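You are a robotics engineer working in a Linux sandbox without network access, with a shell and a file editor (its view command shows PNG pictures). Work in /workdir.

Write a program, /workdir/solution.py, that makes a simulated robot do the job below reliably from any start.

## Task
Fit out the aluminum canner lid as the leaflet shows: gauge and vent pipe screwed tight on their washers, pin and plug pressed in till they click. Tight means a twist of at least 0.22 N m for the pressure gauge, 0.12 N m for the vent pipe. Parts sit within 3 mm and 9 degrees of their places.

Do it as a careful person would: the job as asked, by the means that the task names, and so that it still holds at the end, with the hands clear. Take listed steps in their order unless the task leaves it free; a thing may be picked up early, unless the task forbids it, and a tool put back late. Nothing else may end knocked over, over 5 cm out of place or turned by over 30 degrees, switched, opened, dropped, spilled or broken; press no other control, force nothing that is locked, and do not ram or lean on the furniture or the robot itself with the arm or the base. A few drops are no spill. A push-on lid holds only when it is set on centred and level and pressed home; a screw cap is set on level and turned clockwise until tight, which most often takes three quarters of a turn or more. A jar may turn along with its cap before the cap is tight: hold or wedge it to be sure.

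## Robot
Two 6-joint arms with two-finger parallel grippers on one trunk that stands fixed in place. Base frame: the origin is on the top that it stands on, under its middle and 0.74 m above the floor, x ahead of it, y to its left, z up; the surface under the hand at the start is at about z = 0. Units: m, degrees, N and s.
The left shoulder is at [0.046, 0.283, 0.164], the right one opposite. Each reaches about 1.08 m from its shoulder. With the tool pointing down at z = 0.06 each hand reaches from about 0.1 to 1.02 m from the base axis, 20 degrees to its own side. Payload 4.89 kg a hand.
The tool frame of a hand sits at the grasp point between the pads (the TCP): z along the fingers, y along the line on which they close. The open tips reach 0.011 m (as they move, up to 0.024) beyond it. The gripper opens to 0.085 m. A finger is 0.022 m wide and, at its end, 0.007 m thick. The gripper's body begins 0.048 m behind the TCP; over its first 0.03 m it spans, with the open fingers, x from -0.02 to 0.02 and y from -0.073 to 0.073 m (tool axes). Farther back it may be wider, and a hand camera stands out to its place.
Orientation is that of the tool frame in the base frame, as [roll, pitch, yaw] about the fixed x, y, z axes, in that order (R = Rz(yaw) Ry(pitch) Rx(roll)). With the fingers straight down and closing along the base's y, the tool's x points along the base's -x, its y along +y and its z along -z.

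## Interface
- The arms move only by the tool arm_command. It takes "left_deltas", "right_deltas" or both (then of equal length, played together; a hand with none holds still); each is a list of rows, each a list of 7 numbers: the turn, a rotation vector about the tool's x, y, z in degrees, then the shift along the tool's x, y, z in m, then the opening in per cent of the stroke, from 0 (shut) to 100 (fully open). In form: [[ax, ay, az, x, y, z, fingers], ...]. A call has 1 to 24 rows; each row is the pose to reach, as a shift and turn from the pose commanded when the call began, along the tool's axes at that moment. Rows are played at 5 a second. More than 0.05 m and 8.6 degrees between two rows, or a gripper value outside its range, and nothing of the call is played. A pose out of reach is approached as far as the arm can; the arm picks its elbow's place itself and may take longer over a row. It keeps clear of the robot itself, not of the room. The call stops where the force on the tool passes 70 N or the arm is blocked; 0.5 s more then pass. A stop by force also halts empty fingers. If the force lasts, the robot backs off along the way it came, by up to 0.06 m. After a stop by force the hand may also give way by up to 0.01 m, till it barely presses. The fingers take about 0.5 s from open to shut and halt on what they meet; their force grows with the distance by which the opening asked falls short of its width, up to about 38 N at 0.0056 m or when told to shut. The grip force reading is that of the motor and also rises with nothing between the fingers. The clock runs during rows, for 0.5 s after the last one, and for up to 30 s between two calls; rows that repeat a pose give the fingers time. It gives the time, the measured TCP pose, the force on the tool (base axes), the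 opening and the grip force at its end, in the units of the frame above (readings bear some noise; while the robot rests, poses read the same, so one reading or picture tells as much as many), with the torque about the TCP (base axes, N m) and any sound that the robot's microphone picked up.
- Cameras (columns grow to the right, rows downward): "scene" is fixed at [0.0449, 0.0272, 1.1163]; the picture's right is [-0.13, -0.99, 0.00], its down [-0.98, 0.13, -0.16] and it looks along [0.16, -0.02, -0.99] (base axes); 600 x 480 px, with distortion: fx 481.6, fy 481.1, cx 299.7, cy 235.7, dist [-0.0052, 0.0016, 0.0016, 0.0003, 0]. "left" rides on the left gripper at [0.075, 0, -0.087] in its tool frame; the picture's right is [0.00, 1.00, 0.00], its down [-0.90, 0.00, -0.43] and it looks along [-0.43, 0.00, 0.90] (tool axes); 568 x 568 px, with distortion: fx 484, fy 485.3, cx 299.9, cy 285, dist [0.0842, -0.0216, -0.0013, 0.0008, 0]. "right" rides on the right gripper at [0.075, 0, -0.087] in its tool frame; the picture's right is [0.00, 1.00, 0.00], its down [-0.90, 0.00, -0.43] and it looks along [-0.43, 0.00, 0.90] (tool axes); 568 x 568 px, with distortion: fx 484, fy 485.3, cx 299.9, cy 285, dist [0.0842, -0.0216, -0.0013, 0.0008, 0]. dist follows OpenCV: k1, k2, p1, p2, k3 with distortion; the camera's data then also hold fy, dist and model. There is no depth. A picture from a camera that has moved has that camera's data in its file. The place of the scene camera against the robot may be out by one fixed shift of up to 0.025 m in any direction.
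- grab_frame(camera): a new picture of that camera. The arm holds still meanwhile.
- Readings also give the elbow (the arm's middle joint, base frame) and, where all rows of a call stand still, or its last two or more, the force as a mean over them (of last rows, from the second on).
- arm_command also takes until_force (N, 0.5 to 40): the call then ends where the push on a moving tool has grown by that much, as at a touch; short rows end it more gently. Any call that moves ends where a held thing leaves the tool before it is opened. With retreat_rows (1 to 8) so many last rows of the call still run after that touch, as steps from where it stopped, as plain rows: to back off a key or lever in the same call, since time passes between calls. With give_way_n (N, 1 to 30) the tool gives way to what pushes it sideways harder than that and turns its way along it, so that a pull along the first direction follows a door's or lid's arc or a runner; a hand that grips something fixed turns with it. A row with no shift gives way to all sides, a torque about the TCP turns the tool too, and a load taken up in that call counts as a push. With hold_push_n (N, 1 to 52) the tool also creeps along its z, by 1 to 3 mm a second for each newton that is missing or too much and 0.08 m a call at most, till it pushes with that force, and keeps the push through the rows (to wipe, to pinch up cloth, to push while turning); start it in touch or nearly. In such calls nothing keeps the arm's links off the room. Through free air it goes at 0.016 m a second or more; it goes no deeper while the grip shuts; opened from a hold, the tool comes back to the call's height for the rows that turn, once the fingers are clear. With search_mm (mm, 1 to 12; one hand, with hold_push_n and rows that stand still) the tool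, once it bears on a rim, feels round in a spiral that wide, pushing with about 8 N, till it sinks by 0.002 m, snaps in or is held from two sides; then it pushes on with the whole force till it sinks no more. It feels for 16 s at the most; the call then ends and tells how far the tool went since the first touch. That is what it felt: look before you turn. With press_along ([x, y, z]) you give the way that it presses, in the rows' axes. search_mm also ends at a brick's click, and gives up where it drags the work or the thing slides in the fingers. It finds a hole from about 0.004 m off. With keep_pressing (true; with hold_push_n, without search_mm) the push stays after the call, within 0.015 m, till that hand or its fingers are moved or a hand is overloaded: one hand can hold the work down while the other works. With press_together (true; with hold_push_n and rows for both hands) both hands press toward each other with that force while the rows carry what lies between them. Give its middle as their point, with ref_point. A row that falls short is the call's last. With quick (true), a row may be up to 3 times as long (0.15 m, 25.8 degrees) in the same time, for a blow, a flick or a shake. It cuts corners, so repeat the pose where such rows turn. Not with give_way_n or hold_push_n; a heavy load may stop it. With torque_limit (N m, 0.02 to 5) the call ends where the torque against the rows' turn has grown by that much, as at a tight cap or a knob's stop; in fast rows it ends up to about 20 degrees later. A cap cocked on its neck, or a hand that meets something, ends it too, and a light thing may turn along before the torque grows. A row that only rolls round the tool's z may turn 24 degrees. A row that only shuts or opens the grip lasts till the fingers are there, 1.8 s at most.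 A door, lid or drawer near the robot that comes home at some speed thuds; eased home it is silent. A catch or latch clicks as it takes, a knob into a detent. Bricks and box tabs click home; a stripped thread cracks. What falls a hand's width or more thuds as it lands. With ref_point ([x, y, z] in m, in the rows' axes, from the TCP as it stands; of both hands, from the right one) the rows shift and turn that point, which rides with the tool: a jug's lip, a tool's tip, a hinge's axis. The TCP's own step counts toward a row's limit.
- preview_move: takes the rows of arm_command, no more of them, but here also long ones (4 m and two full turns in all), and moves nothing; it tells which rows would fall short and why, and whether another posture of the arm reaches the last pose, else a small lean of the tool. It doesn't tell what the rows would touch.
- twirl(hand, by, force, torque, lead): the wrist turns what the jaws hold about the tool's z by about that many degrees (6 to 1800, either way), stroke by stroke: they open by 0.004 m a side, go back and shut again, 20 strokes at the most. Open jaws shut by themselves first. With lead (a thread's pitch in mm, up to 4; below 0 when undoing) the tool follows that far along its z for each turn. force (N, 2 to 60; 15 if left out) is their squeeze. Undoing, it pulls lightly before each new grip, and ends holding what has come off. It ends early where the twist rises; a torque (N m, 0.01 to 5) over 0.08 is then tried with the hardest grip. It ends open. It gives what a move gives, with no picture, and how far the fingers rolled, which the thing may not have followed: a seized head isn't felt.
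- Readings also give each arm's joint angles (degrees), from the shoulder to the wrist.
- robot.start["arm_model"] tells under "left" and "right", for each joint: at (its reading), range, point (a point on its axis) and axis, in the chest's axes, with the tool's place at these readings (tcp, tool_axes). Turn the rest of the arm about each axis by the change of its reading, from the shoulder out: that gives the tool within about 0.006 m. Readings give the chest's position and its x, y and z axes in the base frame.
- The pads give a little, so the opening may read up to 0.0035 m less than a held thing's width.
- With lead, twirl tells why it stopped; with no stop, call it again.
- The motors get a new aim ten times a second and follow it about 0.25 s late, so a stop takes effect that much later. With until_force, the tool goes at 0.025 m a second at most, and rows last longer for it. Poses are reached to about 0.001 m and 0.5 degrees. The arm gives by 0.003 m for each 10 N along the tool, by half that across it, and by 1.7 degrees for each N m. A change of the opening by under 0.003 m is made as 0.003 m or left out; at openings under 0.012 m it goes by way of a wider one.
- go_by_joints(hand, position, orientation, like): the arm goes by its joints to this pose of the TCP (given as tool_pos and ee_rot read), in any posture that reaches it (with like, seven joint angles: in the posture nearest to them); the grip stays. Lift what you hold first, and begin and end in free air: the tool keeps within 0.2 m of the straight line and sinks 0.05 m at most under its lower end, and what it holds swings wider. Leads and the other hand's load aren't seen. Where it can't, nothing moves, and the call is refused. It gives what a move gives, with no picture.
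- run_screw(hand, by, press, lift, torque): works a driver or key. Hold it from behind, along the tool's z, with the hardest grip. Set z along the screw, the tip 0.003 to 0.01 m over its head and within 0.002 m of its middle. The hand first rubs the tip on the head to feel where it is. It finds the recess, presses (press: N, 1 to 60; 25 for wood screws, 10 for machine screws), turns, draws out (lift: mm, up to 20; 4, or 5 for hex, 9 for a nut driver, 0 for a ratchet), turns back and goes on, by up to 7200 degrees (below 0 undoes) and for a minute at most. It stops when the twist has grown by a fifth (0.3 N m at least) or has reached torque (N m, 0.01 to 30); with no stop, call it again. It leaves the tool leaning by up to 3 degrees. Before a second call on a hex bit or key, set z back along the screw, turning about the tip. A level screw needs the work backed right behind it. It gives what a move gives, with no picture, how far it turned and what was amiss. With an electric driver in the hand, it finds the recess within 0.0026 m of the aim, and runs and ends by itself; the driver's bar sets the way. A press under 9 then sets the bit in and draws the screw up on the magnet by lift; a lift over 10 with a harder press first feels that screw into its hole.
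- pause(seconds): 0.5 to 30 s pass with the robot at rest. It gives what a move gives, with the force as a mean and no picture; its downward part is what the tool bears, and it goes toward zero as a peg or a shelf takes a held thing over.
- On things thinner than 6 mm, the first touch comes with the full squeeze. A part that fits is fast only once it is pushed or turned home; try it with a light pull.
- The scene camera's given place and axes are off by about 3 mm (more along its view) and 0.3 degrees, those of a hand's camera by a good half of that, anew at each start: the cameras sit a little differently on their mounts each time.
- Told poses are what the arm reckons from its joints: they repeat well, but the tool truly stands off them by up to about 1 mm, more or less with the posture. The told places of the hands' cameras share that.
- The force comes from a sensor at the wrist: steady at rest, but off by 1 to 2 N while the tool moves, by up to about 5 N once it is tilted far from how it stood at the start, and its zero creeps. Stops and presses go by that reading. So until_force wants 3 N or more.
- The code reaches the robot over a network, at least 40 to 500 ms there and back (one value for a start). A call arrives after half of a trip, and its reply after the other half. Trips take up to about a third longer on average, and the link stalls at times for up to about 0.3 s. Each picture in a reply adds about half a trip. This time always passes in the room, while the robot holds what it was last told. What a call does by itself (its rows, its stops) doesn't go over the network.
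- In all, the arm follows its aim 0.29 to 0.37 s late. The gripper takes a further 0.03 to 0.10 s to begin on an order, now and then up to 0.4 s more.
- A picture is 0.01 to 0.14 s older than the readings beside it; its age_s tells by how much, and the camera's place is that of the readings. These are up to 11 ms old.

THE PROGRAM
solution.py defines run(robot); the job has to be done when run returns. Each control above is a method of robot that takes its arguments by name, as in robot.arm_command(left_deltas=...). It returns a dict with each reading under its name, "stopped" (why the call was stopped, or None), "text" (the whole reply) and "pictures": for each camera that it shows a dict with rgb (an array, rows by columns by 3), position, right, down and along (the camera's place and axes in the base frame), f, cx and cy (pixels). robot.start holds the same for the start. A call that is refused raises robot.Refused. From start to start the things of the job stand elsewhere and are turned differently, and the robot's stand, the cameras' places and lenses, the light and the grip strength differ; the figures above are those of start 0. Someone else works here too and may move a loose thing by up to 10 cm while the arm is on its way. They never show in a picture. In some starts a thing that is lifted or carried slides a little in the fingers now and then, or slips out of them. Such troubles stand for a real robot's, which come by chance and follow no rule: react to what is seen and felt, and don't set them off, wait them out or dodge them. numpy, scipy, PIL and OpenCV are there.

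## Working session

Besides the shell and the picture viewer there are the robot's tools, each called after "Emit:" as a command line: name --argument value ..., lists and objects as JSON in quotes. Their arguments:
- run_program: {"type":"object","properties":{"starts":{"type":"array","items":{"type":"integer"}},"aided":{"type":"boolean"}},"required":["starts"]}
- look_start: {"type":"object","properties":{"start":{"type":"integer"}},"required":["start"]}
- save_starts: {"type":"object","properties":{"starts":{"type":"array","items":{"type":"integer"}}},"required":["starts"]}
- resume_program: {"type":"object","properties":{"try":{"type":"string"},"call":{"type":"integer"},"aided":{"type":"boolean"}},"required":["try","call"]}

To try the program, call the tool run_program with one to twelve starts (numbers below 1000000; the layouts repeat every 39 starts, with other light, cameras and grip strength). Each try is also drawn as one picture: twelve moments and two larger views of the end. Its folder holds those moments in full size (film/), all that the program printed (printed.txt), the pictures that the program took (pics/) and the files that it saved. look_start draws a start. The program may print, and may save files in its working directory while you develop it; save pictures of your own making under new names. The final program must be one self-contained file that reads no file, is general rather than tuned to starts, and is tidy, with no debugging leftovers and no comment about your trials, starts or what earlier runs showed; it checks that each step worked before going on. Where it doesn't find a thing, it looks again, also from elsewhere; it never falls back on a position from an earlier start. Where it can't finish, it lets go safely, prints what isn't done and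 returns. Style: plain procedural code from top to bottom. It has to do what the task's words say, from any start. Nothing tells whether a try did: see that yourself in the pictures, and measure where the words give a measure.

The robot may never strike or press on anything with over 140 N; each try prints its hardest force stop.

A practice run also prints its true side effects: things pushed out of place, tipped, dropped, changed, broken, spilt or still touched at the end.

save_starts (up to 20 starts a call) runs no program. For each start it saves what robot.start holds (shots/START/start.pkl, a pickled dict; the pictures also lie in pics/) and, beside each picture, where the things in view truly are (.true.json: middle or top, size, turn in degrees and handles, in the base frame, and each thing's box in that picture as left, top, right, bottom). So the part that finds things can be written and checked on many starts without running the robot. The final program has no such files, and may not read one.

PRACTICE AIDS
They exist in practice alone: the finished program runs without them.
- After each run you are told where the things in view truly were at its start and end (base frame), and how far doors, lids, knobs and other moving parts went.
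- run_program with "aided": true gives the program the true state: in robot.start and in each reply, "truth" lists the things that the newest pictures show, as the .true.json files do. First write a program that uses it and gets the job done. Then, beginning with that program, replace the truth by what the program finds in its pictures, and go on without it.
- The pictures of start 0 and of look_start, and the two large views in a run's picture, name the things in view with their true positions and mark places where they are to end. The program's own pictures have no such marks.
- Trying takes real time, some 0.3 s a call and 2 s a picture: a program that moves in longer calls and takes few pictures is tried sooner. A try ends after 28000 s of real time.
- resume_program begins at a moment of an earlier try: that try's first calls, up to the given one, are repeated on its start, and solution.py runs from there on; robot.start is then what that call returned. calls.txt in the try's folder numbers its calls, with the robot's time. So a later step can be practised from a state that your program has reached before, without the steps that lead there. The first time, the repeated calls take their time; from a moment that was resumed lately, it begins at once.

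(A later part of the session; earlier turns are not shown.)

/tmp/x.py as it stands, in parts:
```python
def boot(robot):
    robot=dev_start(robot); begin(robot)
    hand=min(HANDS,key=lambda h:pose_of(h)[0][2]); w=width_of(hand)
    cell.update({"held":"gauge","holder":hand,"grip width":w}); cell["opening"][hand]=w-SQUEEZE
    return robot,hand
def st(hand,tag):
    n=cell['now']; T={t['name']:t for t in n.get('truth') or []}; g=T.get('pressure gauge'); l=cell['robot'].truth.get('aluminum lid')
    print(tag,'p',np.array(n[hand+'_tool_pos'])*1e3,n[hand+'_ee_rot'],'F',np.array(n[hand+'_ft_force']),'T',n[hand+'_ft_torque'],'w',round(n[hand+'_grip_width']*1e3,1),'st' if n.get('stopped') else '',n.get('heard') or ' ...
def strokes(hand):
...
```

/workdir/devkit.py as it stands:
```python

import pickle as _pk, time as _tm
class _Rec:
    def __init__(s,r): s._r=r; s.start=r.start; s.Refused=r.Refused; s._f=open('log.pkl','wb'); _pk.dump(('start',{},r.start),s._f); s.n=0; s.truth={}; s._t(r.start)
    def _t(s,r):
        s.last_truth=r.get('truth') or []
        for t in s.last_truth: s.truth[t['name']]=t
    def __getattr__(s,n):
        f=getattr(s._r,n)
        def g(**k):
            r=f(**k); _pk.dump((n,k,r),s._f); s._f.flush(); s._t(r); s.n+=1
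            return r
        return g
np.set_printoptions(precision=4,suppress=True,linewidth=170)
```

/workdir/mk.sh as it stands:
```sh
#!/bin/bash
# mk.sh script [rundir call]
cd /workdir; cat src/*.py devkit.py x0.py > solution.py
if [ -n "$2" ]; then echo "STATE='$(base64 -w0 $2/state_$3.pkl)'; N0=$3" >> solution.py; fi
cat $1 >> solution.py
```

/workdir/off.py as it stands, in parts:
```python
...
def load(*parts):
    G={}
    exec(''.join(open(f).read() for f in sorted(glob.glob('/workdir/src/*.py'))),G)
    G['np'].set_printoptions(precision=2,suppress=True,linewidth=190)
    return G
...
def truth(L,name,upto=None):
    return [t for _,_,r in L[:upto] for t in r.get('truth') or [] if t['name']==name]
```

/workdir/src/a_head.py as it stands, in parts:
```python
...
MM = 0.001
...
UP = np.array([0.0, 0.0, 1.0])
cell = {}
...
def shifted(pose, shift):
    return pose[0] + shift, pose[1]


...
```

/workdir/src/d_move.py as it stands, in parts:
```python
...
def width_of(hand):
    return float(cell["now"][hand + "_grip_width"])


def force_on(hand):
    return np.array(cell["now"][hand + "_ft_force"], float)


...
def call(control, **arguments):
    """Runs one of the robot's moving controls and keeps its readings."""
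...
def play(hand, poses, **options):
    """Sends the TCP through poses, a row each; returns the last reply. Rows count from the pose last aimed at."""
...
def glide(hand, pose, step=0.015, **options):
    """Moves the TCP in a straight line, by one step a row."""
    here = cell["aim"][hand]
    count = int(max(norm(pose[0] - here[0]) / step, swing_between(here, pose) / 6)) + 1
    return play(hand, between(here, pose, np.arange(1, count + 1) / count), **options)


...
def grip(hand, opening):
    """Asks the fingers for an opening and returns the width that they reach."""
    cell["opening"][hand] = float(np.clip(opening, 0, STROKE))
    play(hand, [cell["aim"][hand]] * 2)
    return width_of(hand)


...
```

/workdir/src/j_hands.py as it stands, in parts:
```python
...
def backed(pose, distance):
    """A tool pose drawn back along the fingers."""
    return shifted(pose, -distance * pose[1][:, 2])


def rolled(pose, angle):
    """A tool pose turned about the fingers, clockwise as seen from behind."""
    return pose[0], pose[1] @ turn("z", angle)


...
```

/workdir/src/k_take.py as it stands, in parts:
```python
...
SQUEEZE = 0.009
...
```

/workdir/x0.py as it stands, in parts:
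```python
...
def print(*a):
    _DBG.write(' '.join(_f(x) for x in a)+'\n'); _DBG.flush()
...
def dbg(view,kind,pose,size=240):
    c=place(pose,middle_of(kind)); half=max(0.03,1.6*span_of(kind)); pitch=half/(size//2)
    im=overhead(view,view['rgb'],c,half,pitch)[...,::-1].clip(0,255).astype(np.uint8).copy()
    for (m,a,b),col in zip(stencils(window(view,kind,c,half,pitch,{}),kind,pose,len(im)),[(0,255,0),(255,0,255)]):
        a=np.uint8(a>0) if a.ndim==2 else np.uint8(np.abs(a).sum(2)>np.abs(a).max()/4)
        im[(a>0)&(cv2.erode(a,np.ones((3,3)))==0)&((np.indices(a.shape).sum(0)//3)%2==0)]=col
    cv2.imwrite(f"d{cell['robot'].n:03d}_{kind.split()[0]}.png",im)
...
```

```bash
cd /workdir && cat $(ls -d runs/*_start434 | tail -1)/dbg.txt | cut -c1-200
```

```text
start p [256.2 -75.2 101.4] [179.9, 0.1, -170.1] F [0.4 0.5 3.8] T [-0.02, 0.07, 0.0] w 22.7   [255.0, -75.0, 66.0] 10.0 0 [0.025, 0.106]
ang 22 step 7.4 press 0 0.5 f0 4.3 f1 [0.3 0.9 3.8] pull -1.9 0.0 ENG freed 0.0 -173.0
ang 22 step 7.4 press 0 0.5 f0 3.3 f1 [0.4 0.7 3.7] pull -4.8 -0.3 ENG freed 0.1 -167.0
ang 22 step 7.4 press 0 0 f0 2.1 f1 [1.2 0.5 1.0] pull -5.2 -0.6 ENG freed -4.3 -160.0
ang 22 step 7.4 press 1 0 f0 3.8 f1 [0.2 2.3 3.9] pull -4.8 -0.5 ENG freed 0.3 -153.0
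ang 22 step 7.4 press 2 0 f0 6.8 f1 [-0.6 2.5 6.4] pull -4.9 -0.5 ENG freed 0.2 -146.0
ang 22 step 4 press 0 0 f0 1.1 f1 [0.5 0.9 1.5] pull -4.3 -0.8 ENG freed -0.7 -140.0
ang 22 step 4 press 1 0 f0 4.2 f1 [-0.8 1.5 4.2] pull -4.5 -0.8 ENG freed -7.3 -129.0
ang 22 step 2 press 0 0 f0 2.2 f1 [0.2 1.2 0.7] pull -5.3 -0.5 ENG freed -0.2 -122.0
ang 22 step 2 press 1 0 f0 4.5 f1 [0.4 5.1 4.0] pull -3.1 -0.7 ENG freed -0.2 -116.0
ang 22 step 7.4 press -0.5 0 f0 -0.3 f1 [1.4 4.5 -1.2] pull -3.6 -0.8 ENG freed -0.5 -109.0
ang 22 step 2 press -0.5 0 f0 0.4 f1 [0.0 0.0 -1.8] pull -4.9 -1.0 ENG freed -0.6 -100.0
ang 22 step 7.4 press 0 0.5 f0 1.9 f1 [0.1 0.9 0.8] pull -5.3 -0.9 ENG freed -6.8 -91.0
ang 17 step 2 press 0 0 f0 0.2 f1 [1.7 0.3 1.0] pull -4.9 -0.8 ENG freed 0.0 -84.0
ang 16 step 2 press 0 0 f0 -0.5 f1 [0.6 0.3 -1.8] pull -7.8 -1.1 ENG freed 0.5 -74.0
ang 15 step 2 press 0 0 f0 2.2 f1 [-0.2 0.4 0.7] pull 0.0 1.1  freed -0.4 -74.0
ang 14 step 2 press 0 0 f0 0.4 f1 [-1.5 0.8 0.6] pull -5.6 -0.8 ENG freed -0.1 -69.0
end p [256.2 -75.1 102.3] [-179.9, 0.1, -170.1] F [0.5 1.1 -0.4] T [-0.16, 0.06, -0.01] w 23.0   [253.0, -76.0, 68.0] -101.0 0 [0.027, 0.108]
```

```bash
cd /workdir && cat > t64.py <<'E'
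import pickle,numpy as np,sys
C=pickle.load(open('/workdir/gs.pkl','rb'))
def wrap(a): return (a+180)%360-180
for d,R in C.items():
    if not d[5:8] in('038','040'): continue
    I=[i for i,x in enumerate(R) if x['tl']]
    if not I: continue
    s=next(i for i in I if R[i]['st'])
    free=np.mean([x['T'][2] for x in R[I[0]-9:I[0]] if x['n']==1])
    y0=R[s]['rot'][2]; out=[]; k=s+1; l0=R[s]['lid']['yaw']
    while k+7<=len(R) and R[k]['w']<0.027 and R[k]['n']==2:
        out.append('%d'%round(100*(np.mean([x['T'][2] for x in R[k+1:k+7]])-free))); e=R[k+6]; k+=7
    print(d[5:].replace('_start',' '),'free %.2f'%free,' '.join(out),'| tool',round(wrap(y0-e['rot'][2])),'gauge',wrap(R[s]['g']['yaw']-e['g']['yaw']),'lid',wrap(l0-e['lid']['yaw']),'sd %.2f'%np.std([x['T'][2] for x in R[k-6:k]]))
E
python3 t64.py
```

```text
038 109 free 0.02 10 -2 3 11 6 10 13 22 20 39 | tool 19 gauge 19.0 lid 0.0 sd 0.10
038 110 free 0.00 10 14 16 19 21 25 22 32 | tool 15 gauge 15.0 lid 0.0 sd 0.09
038 111 free 0.01 1 9 12 14 16 19 24 23 28 30 | tool 19 gauge 18.0 lid 0.0 sd 0.08
038 112 free -0.01 4 -5 2 4 17 23 18 27 28 34 | tool 19 gauge 18.0 lid 0.0 sd 0.25
038 113 free -0.05 0 -1 12 5 17 24 15 14 31 | tool 17 gauge 17.0 lid 0.0 sd 0.16
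038 114 free 0.00 7 17 17 19 14 24 26 28 32 | tool 17 gauge 16.0 lid 0.0 sd 0.12
038 115 free 0.02 -3 8 -4 -3 16 5 28 28 37 | tool 17 gauge 17.0 lid 0.0 sd 0.27
038 116 free -0.00 5 10 14 16 19 22 24 27 30 33 | tool 19 gauge 18.0 lid 0.0 sd 0.08
038 79 free -0.01 5 16 6 11 14 22 23 26 30 32 | tool 18 gauge 18.0 lid 0.0 sd 0.08
038 82 free 0.01 5 0 6 12 11 19 18 27 28 31 | tool 19 gauge 18.0 lid 0.0 sd 0.15
038 84 free -0.00 7 7 10 16 19 21 19 27 29 35 | tool 19 gauge 18.0 lid 0.0 sd 0.08
038 85 free 0.02 5 4 14 18 18 20 26 30 34 | tool 17 gauge 17.0 lid 0.0 sd 0.08
040 119 free -0.05 0 9 -3 6 16 26 21 35 | tool 15 gauge 15.0 lid 0.0 sd 0.17
040 121 free 0.03 2 -1 8 6 4 13 20 24 24 29 32 | tool 21 gauge 20.0 lid 1.0 sd 0.06
040 122 free 0.04 -4 8 0 5 7 3 30 21 26 18 32 22 44 | tool 25 gauge 25.0 lid 0.0 sd 0.15
040 126 free 0.00 -5 6 2 11 21 26 32 | tool 13 gauge 13.0 lid 0.0 sd 0.07
040 130 free 0.02 0 1 8 8 21 7 32 23 | tool 15 gauge 15.0 lid 0.0 sd 0.15
040 131 free -0.02 9 9 14 15 30 8 23 26 34 | tool 17 gauge 17.0 lid 0.0 sd 0.11
040 133 free -0.01 0 7 7 14 20 31 20 24 25 35 | tool 19 gauge 19.0 lid 0.0 sd 0.14
040 134 free 0.00 -3 0 1 14 15 10 25 19 27 34 | tool 19 gauge 19.0 lid 0.0 sd 0.16
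040 139 free 0.01 0 -3 8 7 10 13 21 21 25 31 | tool 19 gauge 19.0 lid 0.0 sd 0.10
040 140 free -0.01 6 6 11 14 16 18 26 28 30 | tool 17 gauge 16.0 lid 0.0 sd 0.08
040 146 free -0.00 0 7 17 25 19 13 21 32 31 | tool 17 gauge 17.0 lid 0.0 sd 0.05
040 149 free -0.03 4 12 15 17 19 27 28 | tool 13 gauge 13.0 lid 0.0 sd 0.13
```

```bash
cd /workdir && cat > x6a.py <<'E'
def run(robot):
    robot,hand=boot(robot); st(hand,'start')
    a=cell['aim'][hand]
    play(hand,[rolled(backed(a,-0.5*MM),k) for k in np.arange(1,25)*2.]); st(hand,'slow 48')
    print(48+strokes(hand))
    free=0
    for i in range(22):
        play(hand, [rolled(cell["aim"][hand], 2)] * 2); t=[play(hand, [cell["aim"][hand]])[hand + "_ft_torque"][2] for _ in range(4)]
        st(hand,'%d %.2f %.2f lid %s'%(2*i+2,np.mean(t),np.std(t),cell['robot'].truth['aluminum lid']['yaw']))
E
cat x6.py x6a.py > /tmp/x.py; ./mk.sh /tmp/x.py
```

```text
(no output)
```

Emit:
resume_program --try "047_start434" --call 545 --aided true

```text
start 434: the program ran to its end; ended at 1617 s after 133 calls; force stops 0; side effects: psi gauge is still touched; picture: runs/052_start434/film.png
truly, at the start (base frame, m): aluminum lid middle [0.257, -0.032, 0.016], turned 180.0 degrees; red washer middle [0.526, -0.243, 0.028], turned -64.0 degrees; blue washer middle [0.479, -0.266, 0.028], turned -64.0 degrees; weight regulator middle [0.162, -0.383, 0.024], turned 15.0 degrees; weight ring middle [0.372, 0.376, 0.005], turned 42.0 degrees; weight ring middle [0.266, 0.385, 0.005], turned -125.0 degrees; pressure gauge middle [0.312, 0.164, 0.012], turned -120.0 degrees; vent pipe middle [0.484, 0.32, 0.009], turned 64.0 degrees; lock pin middle [0.154, 0.161, 0.009], turned 169.0 degrees; safety plug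 middle [0.445, -0.207, 0.01], turned 105.0 degrees; leaflet middle [0.678, 0.078, 0.133], turned -81.0 degrees; washer block middle [0.479, -0.266, 0.013], turned -64.0 degrees; fitting block middle [0.34, 0.25, 0.009], turned -90.0 degrees
truly, at the end (base frame, m): aluminum lid middle [0.255, -0.032, 0.016], turned 178.0 degrees; red washer middle [0.254, -0.074, 0.031], turned -29.0 degrees; blue washer middle [0.257, 0.016, 0.031], turned -49.0 degrees; weight regulator middle [0.162, -0.383, 0.024], turned 15.0 degrees; weight ring middle [0.372, 0.376, 0.005], turned 42.0 degrees; pressure gauge middle [0.254, -0.073, 0.063], turned 140.0 degrees; vent pipe middle [0.257, 0.016, 0.046], turned 95.0 degrees; lock pin middle [0.329, -0.031, 0.03], turned -23.0 degrees; safety plug middle [0.181, -0.024, 0.031], turned 112.0 degrees; washer block middle [0.479, -0.266, 0.013], turned -64.0 degrees; fitting block middle [0.34, 0.25, 0.009], turned -90.0 degrees; leaflet middle [0.678, 0.078, 0.133], turned -81.0 degrees
```

```bash
cd /workdir && cat $(ls -d runs/*_start434 | tail -1)/dbg.txt | sed 's/\[179.9[^]]*\]//; s/\[-1[78][09][^]]*\]//; s/\[180.0[^]]*\]//; s/ 0 \[0.02.*//' | cut -c1-200
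```

```text
start p [256.2 -75.2 101.4]  F [0.4 0.5 3.8] T [-0.02, 0.07, 0.0] w 22.7   [255.0, -75.0, 66.0] 10.0
slow 48 p [256.2 -75.7 101.3]  F [-0.2 1.5 4.0] T [-0.16, 0.06, 0.01] w 22.7   [256.0, -75.0, 65.0] -38.0
stroke 165 p [254.5 -75.5 100.8] [179.8, 0.2, -23.9] F [-5.9 -1.3 4.3] T [-0.09, 0.28, 0.02] w 22.7   [255.0, -76.0, 65.0] 156.0
stroke 345 p [254.8 -74.5 99.3]  F [-4.9 5.4 2.9] T [-0.29, 0.34, -0.01] w 22.7   [256.0, -75.0, 65.0] -24.0
stroke 526 p [254.3 -75.3 98.4]  F [-5.0 1.2 2.2] T [-0.16, 0.48, 0.01] w 22.7   [255.0, -76.0, 64.0] 156.0
stroke 705 p [254.7 -73.9 97.6]  F [-5.7 4.9 3.1] T [-0.15, 0.2, 0.02] w 22.7   [256.0, -74.0, 64.0] -24.0
stroke 886 p [254.2 -74.9 97.7]  F [-5.6 0.9 2.3] T [-0.12, 0.32, 0.01] w 22.7   [255.0, -75.0, 63.0] 156.0
stroke 1039 p [254.7 -74.3 97.1]  F [-0.2 0.6 1.0] T [0.09, 0.17, -0.18] w 22.7 st  [255.0, -74.0, 63.0] 2.0
1087.9
2 0.02 0.10 lid 180.0 p [254.7 -74.3 97.1]  F [0.2 1.6 0.8] T [-0.2, -0.33, 0.02] w 22.7   [255.0, -74.0, 63.0] 1.0
4 -0.10 0.05 lid 180.0 p [254.7 -74.2 97.1]  F [-0.7 2.2 1.7] T [-0.21, -0.35, -0.06] w 22.7   [255.0, -74.0, 63.0] -1.0
6 0.14 0.08 lid 180.0 p [254.8 -74.2 97.1]  F [0.0 2.1 2.8] T [0.01, -0.07, 0.05] w 23.0   [255.0, -74.0, 63.0] -3.0
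8 0.07 0.12 lid 180.0 p [254.8 -74.2 97.1]  F [1.8 1.6 1.7] T [-0.18, 0.45, 0.25] w 23.0   [255.0, -74.0, 63.0] -5.0
10 0.18 0.10 lid 180.0 p [254.8 -74.2 97.1]  F [0.2 2.1 2.1] T [-0.17, -0.2, 0.21] w 23.0   [256.0, -74.0, 63.0] -7.0
12 0.14 0.18 lid 180.0 p [254.8 -74.1 97.1]  F [1.4 0.3 1.9] T [-0.07, 0.48, 0.03] w 23.0   [256.0, -74.0, 63.0] -9.0
14 0.15 0.10 lid 180.0 p [254.9 -74.1 97.1]  F [2.2 0.1 0.9] T [-0.26, 0.27, 0.32] w 23.0   [256.0, -74.0, 63.0] -11.0
16 0.12 0.10 lid 180.0 p [254.9 -74.1 97.1]  F [1.1 1.0 1.7] T [-0.1, 0.4, 0.03] w 23.0   [256.0, -74.0, 63.0] -13.0
18 0.24 0.20 lid 180.0 p [255.0 -74.1 97.1]  F [1.2 1.4 2.4] T [-0.14, 0.52, 0.08] w 23.0   [256.0, -74.0, 63.0] -15.0
20 0.32 0.18 lid 180.0 p [255.0 -74.1 97.1]  F [1.4 0.4 1.3] T [-0.28, 0.2, 0.39] w 23.0   [256.0, -74.0, 63.0] -17.0
22 0.34 0.19 lid 180.0 p [255.0 -74.0 97.1]  F [-1.0 0.8 3.1] T [0.13, -0.03, 0.07] w 23.0   [255.0, -74.0, 63.0] -18.0
24 0.37 0.11 lid 180.0 p [254.9 -74.0 97.0]  F [0.7 0.5 1.5] T [-0.1, 0.5, 0.24] w 23.0   [255.0, -74.0, 63.0] -20.0
26 0.37 0.21 lid 180.0 p [254.9 -74.0 97.0]  F [-1.5 1.8 1.6] T [-0.13, -0.34, 0.33] w 23.0   [255.0, -74.0, 63.0] -22.0
28 0.45 0.24 lid 179.0 p [254.7 -73.9 97.0]  F [-1.9 1.9 2.9] T [-0.11, 0.1, 0.18] w 23.0   [255.0, -74.0, 63.0] -23.0
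30 0.46 0.16 lid 179.0 p [254.6 -73.8 97.0]  F [-1.8 1.7 2.7] T [-0.03, 0.26, 0.21] w 23.0   [255.0, -74.0, 63.0] -25.0
32 0.50 0.10 lid 179.0 p [254.3 -73.6 97.0]  F [-3.1 1.3 2.1] T [0.06, -0.43, 0.33] w 23.0   [254.0, -74.0, 63.0] -27.0
34 0.56 0.13 lid 179.0 p [254.1 -74.0 97.0]  F [-5.7 2.4 2.5] T [-0.06, -0.33, 0.36] w 23.0   [254.0, -74.0, 63.0] -29.0
36 0.53 0.10 lid 178.0 p [254.0 -73.9 97.0]  F [-0.2 0.7 1.1] T [-0.29, 0.02, 0.56] w 23.0   [254.0, -74.0, 63.0] -30.0
38 0.45 0.15 lid 178.0 p [254.2 -73.9 97.0]  F [-5.6 1.5 2.3] T [0.04, -0.12, 0.32] w 23.0   [254.0, -74.0, 63.0] -32.0
40 0.38 0.08 lid 178.0 p [254.0 -73.7 97.0]  F [-2.8 1.9 2.3] T [0.15, 0.18, 0.24] w 23.0   [253.0, -73.0, 63.0] -34.0
42 0.55 0.13 lid 178.0 p [254.2 -73.7 97.0]  F [-5.1 1.2 0.3] T [-0.13, -0.44, 0.45] w 23.0   [254.0, -73.0, 63.0] -36.0
44 0.48 0.11 lid 178.0 p [254.3 -73.7 97.0]  F [-3.0 0.6 0.4] T [-0.01, 0.58, 0.41] w 23.0   [254.0, -73.0, 63.0] -38.0
```

```bash
cd /workdir && cat > x6a.py <<'E'
def run(robot):
    robot,hand=boot(robot); st(hand,'start')
    a=cell['aim'][hand]
    play(hand,[shifted(a,2.4*MM*UP)]*2); st(hand,'up'); play(hand,[a]*2); st(hand,'down')
    print(strokes(hand))
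E
cat x6.py x6a.py > /tmp/x.py; ./mk.sh /tmp/x.py; cat > sh.sh <<'E'
#!/bin/bash
cat $(ls -d /workdir/runs/*_start$1 | tail -1)/dbg.txt | sed 's/\[-\?1[78][09]\.[^]]*\]//; s/ 0 \[0.02.*//' | cut -c1-${2:-200}; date
E
chmod +x sh.sh
```

```text
(no output)
```

Emit:
resume_program --try "047_start434" --call 545 --aided true

```text
start 434: the program ran to its end; ended at 1482 s after 25 calls; force stops 0; side effects: psi gauge is still touched; picture: runs/053_start434/film.png
truly, at the start (base frame, m): aluminum lid middle [0.257, -0.032, 0.016], turned 180.0 degrees; red washer middle [0.526, -0.243, 0.028], turned -64.0 degrees; blue washer middle [0.479, -0.266, 0.028], turned -64.0 degrees; weight regulator middle [0.162, -0.383, 0.024], turned 15.0 degrees; weight ring middle [0.372, 0.376, 0.005], turned 42.0 degrees; weight ring middle [0.266, 0.385, 0.005], turned -125.0 degrees; pressure gauge middle [0.312, 0.164, 0.012], turned -120.0 degrees; vent pipe middle [0.484, 0.32, 0.009], turned 64.0 degrees; lock pin middle [0.154, 0.161, 0.009], turned 169.0 degrees; safety plug middle [0.445, -0.207, 0.01], turned 105.0 degrees; leaflet middle [0.678, 0.078, 0.133], turned -81.0 degrees; washer block middle [0.479, -0.266, 0.013], turned -64.0 degrees; fitting block middle [0.34, 0.25, 0.009], turned -90.0 degrees
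truly, at the end (base frame, m): aluminum lid middle [0.256, -0.033, 0.016], turned 180.0 degrees; red washer middle [0.256, -0.075, 0.031], turned -26.0 degrees; blue washer middle [0.256, 0.015, 0.031], turned -47.0 degrees; weight regulator middle [0.162, -0.383, 0.024], turned 15.0 degrees; weight ring middle [0.372, 0.376, 0.005], turned 42.0 degrees; pressure gauge middle [0.256, -0.074, 0.063], turned -179.0 degrees; vent pipe middle [0.256, 0.015, 0.046], turned 97.0 degrees; lock pin middle [0.33, -0.029, 0.03], turned -21.0 degrees; safety plug middle [0.182, -0.029, 0.031], turned 115.0 degrees; washer block middle [0.479, -0.266, 0.013], turned -64.0 degrees; fitting block middle [0.34, 0.25, 0.009], turned -90.0 degrees; leaflet middle [0.678, 0.078, 0.133], turned -81.0 degrees
```

```bash
cd /workdir && ./sh.sh 434
```

```text
start p [256.2 -75.2 101.4]  F [0.4 0.5 3.8] T [-0.02, 0.07, 0.0] w 22.7   [255.0, -75.0, 66.0] 10.0
up p [256.3 -75.0 102.7]  F [0.7 0.9 0.8] T [-0.14, 0.1, 0.0] w 22.7   [255.0, -75.0, 67.0] 10.0
down p [256.0 -75.0 101.6]  F [0.3 0.7 3.6] T [-0.02, 0.06, -0.02] w 22.7   [255.0, -75.0, 66.0] 10.0
stroke 213 p [254.4 -75.6 100.9]  F [-6.0 -1.6 4.8] T [-0.05, 0.24, 0.02] w 22.7   [255.0, -76.0, 65.0] 156.0
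stroke 393 p [254.7 -74.4 99.5]  F [-5.0 5.4 2.2] T [-0.26, 0.19, 0.03] w 22.7   [256.0, -75.0, 65.0] -24.0
stroke 574 p [254.3 -75.1 98.9]  F [-5.3 2.8 2.3] T [-0.12, 0.18, 0.02] w 22.7   [255.0, -76.0, 64.0] 156.0
stroke 753 p [255.1 -74.1 98.5]  F [-5.0 4.5 2.8] T [-0.12, 0.28, 0.02] w 22.7   [256.0, -74.0, 64.0] -23.0
stroke 934 p [254.6 -75.0 97.6]  F [-5.3 1.3 2.3] T [-0.11, 0.49, 0.01] w 22.7   [255.0, -75.0, 63.0] 156.0
stroke 1089 p [254.7 -74.2 98.2]  F [0.2 0.8 1.9] T [0.13, -0.02, -0.23] w 22.7 st  [256.0, -74.0, 63.0] 0.0
1089.6
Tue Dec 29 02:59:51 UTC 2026
```

```bash
cd /workdir && cat > t65.py <<'E'
import glob,logs,numpy as np,pickle,os
def wrap(a): return (a+180)%360-180
C=pickle.load(open('vs.pkl','rb')) if os.path.exists('vs.pkl') else {}
for d in sorted(glob.glob('runs/040_*')+glob.glob('runs/039_*')+glob.glob('runs/038_*')):
    if d in C: continue
    L=logs.load(d); I=[j for j,(n,k,r) in enumerate(L) if n=='twirl']
    if not I: continue
    h=L[I[0]][1]['hand']
    C[d]=[dict(j=j,n=n,rows=len(k.get(h+'_deltas',[])),T=r.get(h+'_ft_torque'),w=r.get(h+'_grip_width'),st=r.get('stopped'),fr=r.get('fingers rolled'),rot=r.get(h+'_ee_rot'),v={t['name']:t for t in r.get('truth') or []}.get('vent pipe')) for j,(n,k,r) in enumerate(L) if I[0]-1<=j<I[-1]+130]
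pickle.dump(C,open('vs.pkl','wb'))
for d,R in C.items():
    I=[i for i,x in enumerate(R) if x['n']=='twirl']; s=I[-1]
    y0=R[0]['v'] and R[0]['v']['yaw']; y1=R[s]['v'] and R[s]['v']['yaw']
    out=[]; k=s+8; sd=[]; e=R[s]
    if R[s+1]['rows']==1:
      free=np.mean([x['T'][2] for x in R[s+1:s+7]])
      while R[k]['rows']==2 and R[k+1]['rows']==1 and R[k+6]['rows']==1:
        t=[x['T'][2] for x in R[k+1:k+7]]; out.append('%d'%round(100*(np.mean(t)-free))); sd.append(np.std(t,ddof=1)); e=R[k+6]; k+=7
    print(d[5:].replace('_start',' '),[R[i]['fr'] for i in I],'turned',y0 is not None and y1 is not None and wrap(y0-y1),' '.join(out),'sd %.2f'%np.mean(sd or [0]),'more',e['v'] and y1 is not None and wrap(y1-e['v']['yaw']))
E
python3 t65.py
```

```text
Traceback (most recent call last):
  File "/workdir/t65.py", line 6, in <module>
    L=logs.load(d); I=[j for j,(n,k,r) in enumerate(L) if n=='twirl']
  File "/workdir/logs.py", line 3, in load
    f=open(d+'/log.pkl','rb'); L=[]
FileNotFoundError: [Errno 2] No such file or directory: 'runs/039_start109/log.pkl'
```

```bash
cd /workdir && sed -i "s/+glob.glob('runs\/039_\*')//" t65.py && python3 t65.py
```

```text
038 109 [750.0, 312.0] turned 6.0  sd 0.00 more 0.0
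038 110 [750.0, 321.0] turned 7.0  sd 0.00 more 0.0
038 111 [750.0, 372.0] turned 64.0  sd 0.00 more 0.0
038 112 [750.0, 386.0] turned False  sd 0.00 more 0.0
038 113 [750.0, 322.0] turned 8.0  sd 0.00 more 0.0
038 114 [750.0, 312.0] turned 7.0  sd 0.00 more 0.0
038 115 [750.0, 313.0] turned 9.0  sd 0.00 more 0.0
038 116 [750.0, 383.0] turned 65.0  sd 0.00 more 0.0
038 79 [750.0, 371.0] turned 58.0  sd 0.00 more 0.0
038 82 [750.0, 349.0] turned 37.0  sd 0.00 more 0.0
038 84 [750.0, 310.0] turned 7.0  sd 0.00 more 0.0
038 85 [750.0, 324.0] turned 6.0  sd 0.00 more 0.0
040 119 [750.0, 320.0] turned 7.0 10 17 22 sd 0.04 more 3.0
040 121 [750.0, 323.0] turned 9.0 11 14 17 18 sd 0.03 more 3.0
040 122 [750.0, 320.0] turned 7.0 10 16 23 sd 0.06 more 2.0
040 126 [750.0, 349.0] turned 44.0 14 21 sd 0.03 more 1.0
040 130 [750.0, 322.0] turned 7.0 6 13 20 sd 0.06 more 3.0
040 131 [750.0, 322.0] turned 5.0 17 18 sd 0.03 more 2.0
040 133 [750.0, 321.0] turned 8.0 10 15 17 sd 0.03 more 2.0
040 134 [750.0, 253.0] turned -19.0 -1 0 0 0 0 2 sd 0.02 more 11.0
040 139 [750.0, 332.0] turned 22.0 9 13 20 sd 0.04 more 2.0
040 140 [750.0, 323.0] turned 4.0 9 15 14 14 14 13 sd 0.02 more 5.0
040 146 [750.0, 324.0] turned 7.0 7 12 14 16 15 17 sd 0.03 more 5.0
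040 149 [750.0, 321.0] turned 6.0 16 16 18 sd 0.02 more 3.0
```

```bash
cd /workdir && cat > x6a.py <<'E'
def sample(hand,tag,f):
    t=[f()[hand + "_ft_torque"][2] for _ in range(12)]
    print(tag,'%.3f sd %.3f'%(np.mean(t),np.std(t,ddof=1)),'grip',cell['now'][hand+'_gripper_force'],'w',round(width_of(hand)*1e3,1),cell['now'][hand+'_ee_rot'],force_on(hand))
def run(robot):
    robot,hand=boot(robot); st(hand,'start')
    one=lambda: play(hand,[cell['aim'][hand]])
    sample(hand,'free',one)
    print(strokes(hand))
    glide(hand,rolled(cell['aim'][hand],8)); glide(hand,rolled(cell['aim'][hand],8)); st(hand,'S+16')
    sample(hand,'one',one)
    sample(hand,'six rows',lambda: play(hand,[cell['aim'][hand]]*6))
    sample(hand,'pause',lambda: call('pause',seconds=1.5))
    w=cell['grip width']
    for q in (0.004,0.001):
        grip(hand,w+0.006); grip(hand,w-q); sample(hand,'squeeze %g'%q,one); st(hand,'')
    grip(hand,w-SQUEEZE); sample(hand,'full',one)
    a=cell['aim'][hand]
    play(hand,[shifted(a,-3*MM*UP)]*2); sample(hand,'pressed',one); st(hand,'')
E
cat x6.py x6a.py > /tmp/x.py; ./mk.sh /tmp/x.py
```

```text
(no output)
```

Emit:
resume_program --try "047_start434" --call 545 --aided true

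```text
start 434: the program ran to its end; ended at 1628 s after 127 calls; force stops 0; side effects: psi gauge is still touched; picture: runs/054_start434/film.png
truly, at the start (base frame, m): aluminum lid middle [0.257, -0.032, 0.016], turned 180.0 degrees; red washer middle [0.526, -0.243, 0.028], turned -64.0 degrees; blue washer middle [0.479, -0.266, 0.028], turned -64.0 degrees; weight regulator middle [0.162, -0.383, 0.024], turned 15.0 degrees; weight ring middle [0.372, 0.376, 0.005], turned 42.0 degrees; weight ring middle [0.266, 0.385, 0.005], turned -125.0 degrees; pressure gauge middle [0.312, 0.164, 0.012], turned -120.0 degrees; vent pipe middle [0.484, 0.32, 0.009], turned 64.0 degrees; lock pin middle [0.154, 0.161, 0.009], turned 169.0 degrees; safety plug middle [0.445, -0.207, 0.01], turned 105.0 degrees; leaflet middle [0.678, 0.078, 0.133], turned -81.0 degrees; washer block middle [0.479, -0.266, 0.013], turned -64.0 degrees; fitting block middle [0.34, 0.25, 0.009], turned -90.0 degrees
truly, at the end (base frame, m): aluminum lid middle [0.255, -0.033, 0.016], turned 180.0 degrees; red washer middle [0.256, -0.075, 0.031], turned -27.0 degrees; blue washer middle [0.255, 0.014, 0.031], turned -47.0 degrees; weight regulator middle [0.162, -0.383, 0.024], turned 15.0 degrees; weight ring middle [0.372, 0.376, 0.005], turned 42.0 degrees; pressure gauge middle [0.255, -0.074, 0.063], turned 165.0 degrees; vent pipe middle [0.256, 0.015, 0.046], turned 97.0 degrees; lock pin middle [0.329, -0.029, 0.03], turned -21.0 degrees; safety plug middle [0.181, -0.029, 0.031], turned 115.0 degrees; washer block middle [0.479, -0.266, 0.013], turned -64.0 degrees; fitting block middle [0.34, 0.25, 0.009], turned -90.0 degrees; leaflet middle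 [0.678, 0.078, 0.133], turned -81.0 degrees
```

```bash
cd /workdir && ./sh.sh 434 | grep -v ^stroke
```

```text
start p [256.2 -75.2 101.4]  F [0.4 0.5 3.8] T [-0.02, 0.07, 0.0] w 22.7   [255.0, -75.0, 66.0] 10.0
free 0.000 sd 0.000 grip 34.7 w 22.7  [0.4 0.5 4.2]
1089.6999999999998
S+16 p [254.5 -74.3 97.8]  F [1.2 0.7 0.4] T [-0.22, 0.22, 0.64] w 23.0   [255.0, -74.0, 63.0] -14.0
one 0.168 sd 0.124 grip 35.4 w 23.0  [1.4 0.8 0.5]
six rows 0.072 sd 0.125 grip 35.2 w 23.0  [-0.1 2.8 1.8]
pause 0.003 sd 0.142 grip 35.4 w 23.0  [1.1 1.5 1.2]
squeeze 0.004 0.039 sd 0.018 grip 20.7 w 22.7  [0.0 1.5 0.3]
 p [254.5 -74.2 97.8]  F [0.0 1.5 0.3] T [-0.4, 0.0, 0.04] w 22.7   [255.0, -74.0, 63.0] -15.0
squeeze 0.001 0.075 sd 0.040 grip 16.4 w 23.0  [0.9 0.6 0.1]
 p [254.5 -74.2 97.8]  F [0.9 0.6 0.1] T [-0.18, 0.22, 0.07] w 23.0   [255.0, -74.0, 63.0] -15.0
full 0.052 sd 0.120 grip 41.2 w 22.7  [-0.8 2.4 1.7]
pressed -0.017 sd 0.119 grip 41.0 w 22.7  [-2.3 3.6 6.9]
 p [254.4 -74.2 97.5]  F [-2.3 3.6 6.9] T [-0.35, -0.23, -0.01] w 22.7   [255.0, -74.0, 63.0] -15.0
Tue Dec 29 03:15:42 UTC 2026
```

```bash
cd /workdir && cat > x6a.py <<'E'
def run(robot):
    robot,hand=boot(robot); st(hand,'start')
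    print(strokes(hand))
    w=cell['grip width']; grip(hand,w+0.006); grip(hand,w-0.004)
    for i in range(15):
        t=[play(hand, [rolled(cell["aim"][hand], 2)] * 2)[hand + "_ft_torque"][2]]; t+=[play(hand, [cell["aim"][hand]])[hand + "_ft_torque"][2] for _ in range(3)]
        st(hand,'%d %s g%s yaw %s'%(2*i+2,t,cell['now'][hand+'_gripper_force'],cell['now'][hand+'_ee_rot'][2]))
E
cat x6.py x6a.py > /tmp/x.py; ./mk.sh /tmp/x.py
```

```text
(no output)
```

Emit:
resume_program --try "047_start434" --call 545 --aided true

```text
start 434: the program ran to its end; ended at 1554 s after 85 calls; force stops 0; side effects: psi gauge is still touched; picture: runs/055_start434/film.png
truly, at the start (base frame, m): aluminum lid middle [0.257, -0.032, 0.016], turned 180.0 degrees; red washer middle [0.526, -0.243, 0.028], turned -64.0 degrees; blue washer middle [0.479, -0.266, 0.028], turned -64.0 degrees; weight regulator middle [0.162, -0.383, 0.024], turned 15.0 degrees; weight ring middle [0.372, 0.376, 0.005], turned 42.0 degrees; weight ring middle [0.266, 0.385, 0.005], turned -125.0 degrees; pressure gauge middle [0.312, 0.164, 0.012], turned -120.0 degrees; vent pipe middle [0.484, 0.32, 0.009], turned 64.0 degrees; lock pin middle [0.154, 0.161, 0.009], turned 169.0 degrees; safety plug middle [0.445, -0.207, 0.01], turned 105.0 degrees; leaflet middle [0.678, 0.078, 0.133], turned -81.0 degrees; washer block middle [0.479, -0.266, 0.013], turned -64.0 degrees; fitting block middle [0.34, 0.25, 0.009], turned -90.0 degrees
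truly, at the end (base frame, m): aluminum lid middle [0.255, -0.033, 0.016], turned 180.0 degrees; red washer middle [0.256, -0.075, 0.031], turned -27.0 degrees; blue washer middle [0.255, 0.015, 0.031], turned -47.0 degrees; weight regulator middle [0.162, -0.383, 0.024], turned 15.0 degrees; weight ring middle [0.372, 0.376, 0.005], turned 42.0 degrees; pressure gauge middle [0.256, -0.074, 0.063], turned 157.0 degrees; vent pipe middle [0.256, 0.015, 0.046], turned 97.0 degrees; lock pin middle [0.329, -0.029, 0.03], turned -21.0 degrees; safety plug middle [0.181, -0.028, 0.031], turned 115.0 degrees; washer block middle [0.479, -0.266, 0.013], turned -64.0 degrees; fitting block middle [0.34, 0.25, 0.009], turned -90.0 degrees; leaflet middle [0.678, 0.078, 0.133], turned -81.0 degrees
```

```bash
cd /workdir && ./sh.sh 434 | grep -v '^stroke [2-9]' | sed 's/ p .* w / w /'
```

```text
start w 22.7   [255.0, -75.0, 66.0] 10.0
stroke 1087 w 22.7 st  [255.0, -74.0, 63.0] 2.0
1087.7
2 [0.17, 0.18, 0.08, 0.01] g20.1 yaw 0.7 w 22.7   [255.0, -74.0, 63.0] 1.0
4 [0.2, 0.22, 0.07, 0.16] g20.8 yaw -1.3 w 22.7   [255.0, -74.0, 63.0] -1.0
6 [0.18, -0.02, -0.06, 0.21] g20.5 yaw -3.1 w 23.0   [255.0, -74.0, 63.0] -3.0
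8 [0.35, 0.31, 0.15, 0.27] g20.7 yaw -5.1 w 23.0   [255.0, -74.0, 63.0] -5.0
10 [0.38, 0.1, 0.17, 0.22] g20.7 yaw -7.1 w 23.0   [255.0, -74.0, 63.0] -7.0
12 [0.43, 0.34, 0.08, 0.29] g20.9 yaw -9.1 w 23.0   [255.0, -74.0, 63.0] -9.0
14 [0.43, 0.3, 0.18, 0.32] g21.1 yaw -11.0 w 23.0   [256.0, -74.0, 63.0] -10.0
16 [0.53, 0.49, 0.3, 0.39] g21.4 yaw -13.1 w 23.0   [256.0, -74.0, 63.0] -12.0
18 [0.65, 0.35, 0.4, 0.19] g20.9 yaw -14.9 w 23.0   [256.0, -74.0, 63.0] -14.0
20 [0.61, 0.41, 0.35, 0.46] g21.6 yaw -16.7 w 23.8   [256.0, -74.0, 63.0] -15.0
22 [0.72, 0.41, 0.34, 0.39] g22.1 yaw -18.6 w 23.8   [255.0, -74.0, 63.0] -17.0
24 [0.77, 0.64, 0.4, 0.55] g23.5 yaw -20.8 w 24.1   [255.0, -74.0, 63.0] -18.0
26 [0.68, 0.6, 0.29, 0.44] g23.3 yaw -22.5 w 24.1   [256.0, -74.0, 63.0] -20.0
28 [0.85, 0.64, 0.53, 0.47] g24.8 yaw -24.6 w 24.5   [256.0, -74.0, 63.0] -21.0
30 [0.88, 0.46, 0.4, 0.62] g25.1 yaw -26.6 w 24.5   [256.0, -74.0, 63.0] -23.0
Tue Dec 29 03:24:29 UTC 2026
```

```bash
cd /workdir && cat > t66.py <<'E'
import pickle,numpy as np,sys
C=pickle.load(open('/workdir/gs.pkl','rb'))
def wrap(a): return (a+180)%360-180
A={}
for d,R in C.items():
    if not d[5:8] in('038','040'): continue
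    I=[i for i,x in enumerate(R) if x['tl']]
    if not I: continue
    s=next(i for i in I if R[i]['st'])
    free=np.mean([x['T'][2] for x in R[I[0]-9:I[0]] if x['n']==1])
    tot=sum(wrap(R[i-1]['rot'][2]-R[i]['rot'][2]-90)+90 for i in I if i<=s)
    out=[]; k=s+1
    while k+7<=len(R) and R[k]['w']<0.027 and R[k]['n']==2:
        out.append([x['T'][2]-free for x in R[k:k+7]]); k+=7
    A[d[5:]]=(tot,np.array(out))
pickle.dump(A,open('ga.pkl','wb'))
np.set_printoptions(precision=2,suppress=True,linewidth=150)
for ang in range(1076,1096,2):
    X=np.array([o[i] for t,o in A.values() for i in range(len(o)) if t<1080 and abs(t+2*i+1.3-ang)<=1])
    print(ang,len(X),X.mean(0),'sd',X.std(0)[[0,1,4]])
E
python3 t66.py
```

```text
1076 24 [0.16 0.06 0.01 0.07 0.04 0.01 0.04] sd [0.09 0.13 0.12]
1078 24 [0.22 0.14 0.06 0.09 0.09 0.1  0.05] sd [0.08 0.13 0.12]
1080 24 [0.24 0.13 0.12 0.13 0.06 0.08 0.05] sd [0.08 0.12 0.12]
1082 24 [0.32 0.21 0.16 0.13 0.12 0.1  0.06] sd [0.09 0.12 0.13]
1084 24 [0.41 0.24 0.17 0.14 0.15 0.15 0.11] sd [0.08 0.11 0.11]
1086 24 [0.46 0.3  0.24 0.2  0.21 0.19 0.17] sd [0.07 0.11 0.11]
1088 24 [0.55 0.32 0.24 0.22 0.2  0.22 0.23] sd [0.07 0.13 0.08]
1090 20 [0.61 0.41 0.3  0.28 0.26 0.25 0.21] sd [0.07 0.11 0.11]
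1092 14 [0.66 0.46 0.36 0.26 0.24 0.23 0.23] sd [0.06 0.12 0.13]
1094 7 [0.7  0.43 0.36 0.32 0.31 0.28 0.22] sd [0.08 0.19 0.12]
```

```bash
cd /workdir && cat > t67.py <<'E'
import pickle,numpy as np
A=pickle.load(open('ga.pkl','rb'))
def end(rule):
    E=[]
    for t,o in A.values():
        if t>1080: t-=14
        k=next((i for i in range(len(o)) if rule(o[:i+1])),None)
        E.append(np.nan if k is None else t+2*k+1.3)
    E=np.array(E); return 'n/a %d mean %.1f sd %.1f min %.0f max %.0f'%(np.isnan(E).sum(),np.nanmean(E),np.nanstd(E),np.nanmin(E),np.nanmax(E))
print('now',end(lambda o:(o[:,1:].mean(1)>.198).sum()>=4))
for c in (2,3,4):
  for th in (.198,.22): print('count7',c,th,end(lambda o:(o.mean(1)>th).sum()>=c))
for c in (2,3,4):
  for th in (.198,.22,.25): print('mean',c,th,end(lambda o:len(o)>=c and o[-c:].mean()>th))
for m in (2,3,4):
  for th in (.3,.33,.36):print('first',m,th,end(lambda o:len(o)>=2 and o[-2:,:m].mean()>th))
E
python3 t67.py
```

```text
now n/a 10 mean 1092.0 sd 1.4 min 1090 max 1094
count7 2 0.198 n/a 0 mean 1086.2 sd 1.8 min 1083 max 1089
count7 2 0.22 n/a 0 mean 1087.4 sd 1.6 min 1084 max 1090
count7 3 0.198 n/a 0 mean 1088.3 sd 1.6 min 1085 max 1091
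count7 3 0.22 n/a 2 mean 1089.3 sd 1.5 min 1086 max 1092
count7 4 0.198 n/a 4 mean 1090.2 sd 1.7 min 1087 max 1093
count7 4 0.22 n/a 8 mean 1091.2 sd 1.5 min 1088 max 1093
mean 2 0.198 n/a 0 mean 1084.9 sd 1.9 min 1081 max 1088
mean 2 0.22 n/a 0 mean 1086.4 sd 1.9 min 1083 max 1090
mean 2 0.25 n/a 0 mean 1087.5 sd 1.7 min 1084 max 1090
mean 3 0.198 n/a 0 mean 1086.4 sd 1.7 min 1083 max 1089
mean 3 0.22 n/a 0 mean 1087.3 sd 1.7 min 1084 max 1090
mean 3 0.25 n/a 1 mean 1089.3 sd 1.3 min 1087 max 1092
mean 4 0.198 n/a 0 mean 1087.2 sd 1.8 min 1084 max 1091
mean 4 0.22 n/a 0 mean 1088.5 sd 1.6 min 1085 max 1091
mean 4 0.25 n/a 1 mean 1089.9 sd 1.7 min 1087 max 1093
first 2 0.3 n/a 0 mean 1084.2 sd 1.6 min 1081 max 1087
first 2 0.33 n/a 1 mean 1085.5 sd 1.5 min 1083 max 1089
first 2 0.36 n/a 1 mean 1086.6 sd 1.7 min 1084 max 1089
first 3 0.3 n/a 0 mean 1086.4 sd 1.9 min 1083 max 1089
first 3 0.33 n/a 0 mean 1087.4 sd 1.9 min 1084 max 1091
first 3 0.36 n/a 2 mean 1088.7 sd 1.9 min 1084 max 1092
first 4 0.3 n/a 0 mean 1087.4 sd 1.8 min 1084 max 1090
first 4 0.33 n/a 2 mean 1089.0 sd 1.5 min 1086 max 1092
first 4 0.36 n/a 2 mean 1090.4 sd 1.7 min 1087 max 1094
```

```bash
cd /workdir && python3 - <<'E'
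import pickle,numpy as np
C=pickle.load(open('vs.pkl','rb'))
for d,R in C.items():
    if '040' not in d: continue
    I=[i for i,x in enumerate(R) if x['n']=='twirl']; s=I[-1]; k=s+8; free=np.mean([x['T'][2] for x in R[s+1:s+7]]); o=[]
    while R[k]['rows']==2 and R[k+1]['rows']==1:
        t=np.array([x['T'][2] for x in R[k:k+7] if x['rows']==1 or x is R[k]])-free; o.append('%d/%d'%(round(100*t[0]),round(100*t.mean()))); k+=7
    print(d[-3:],'%.2f'%free,' '.join(o))
E
```

```text
119 -0.01 22/12 32/19 42/25
121 -0.00 15/11 25/15 37/20 37/21
122 -0.01 22/11 32/19 43/26
126 0.01 22/16 34/22
130 0.02 16/7 30/16 37/23
131 -0.02 26/18 28/19
133 -0.02 23/11 27/17 38/20
134 0.00 2/0 4/1 4/1 5/1 12/2 12/4
139 -0.01 20/11 30/15 36/22
140 -0.01 26/12 30/17 21/15 21/15 26/16 18/13
146 0.02 20/9 26/14 29/17 35/19 36/18 33/20
149 -0.03 30/18 32/19 34/20
```

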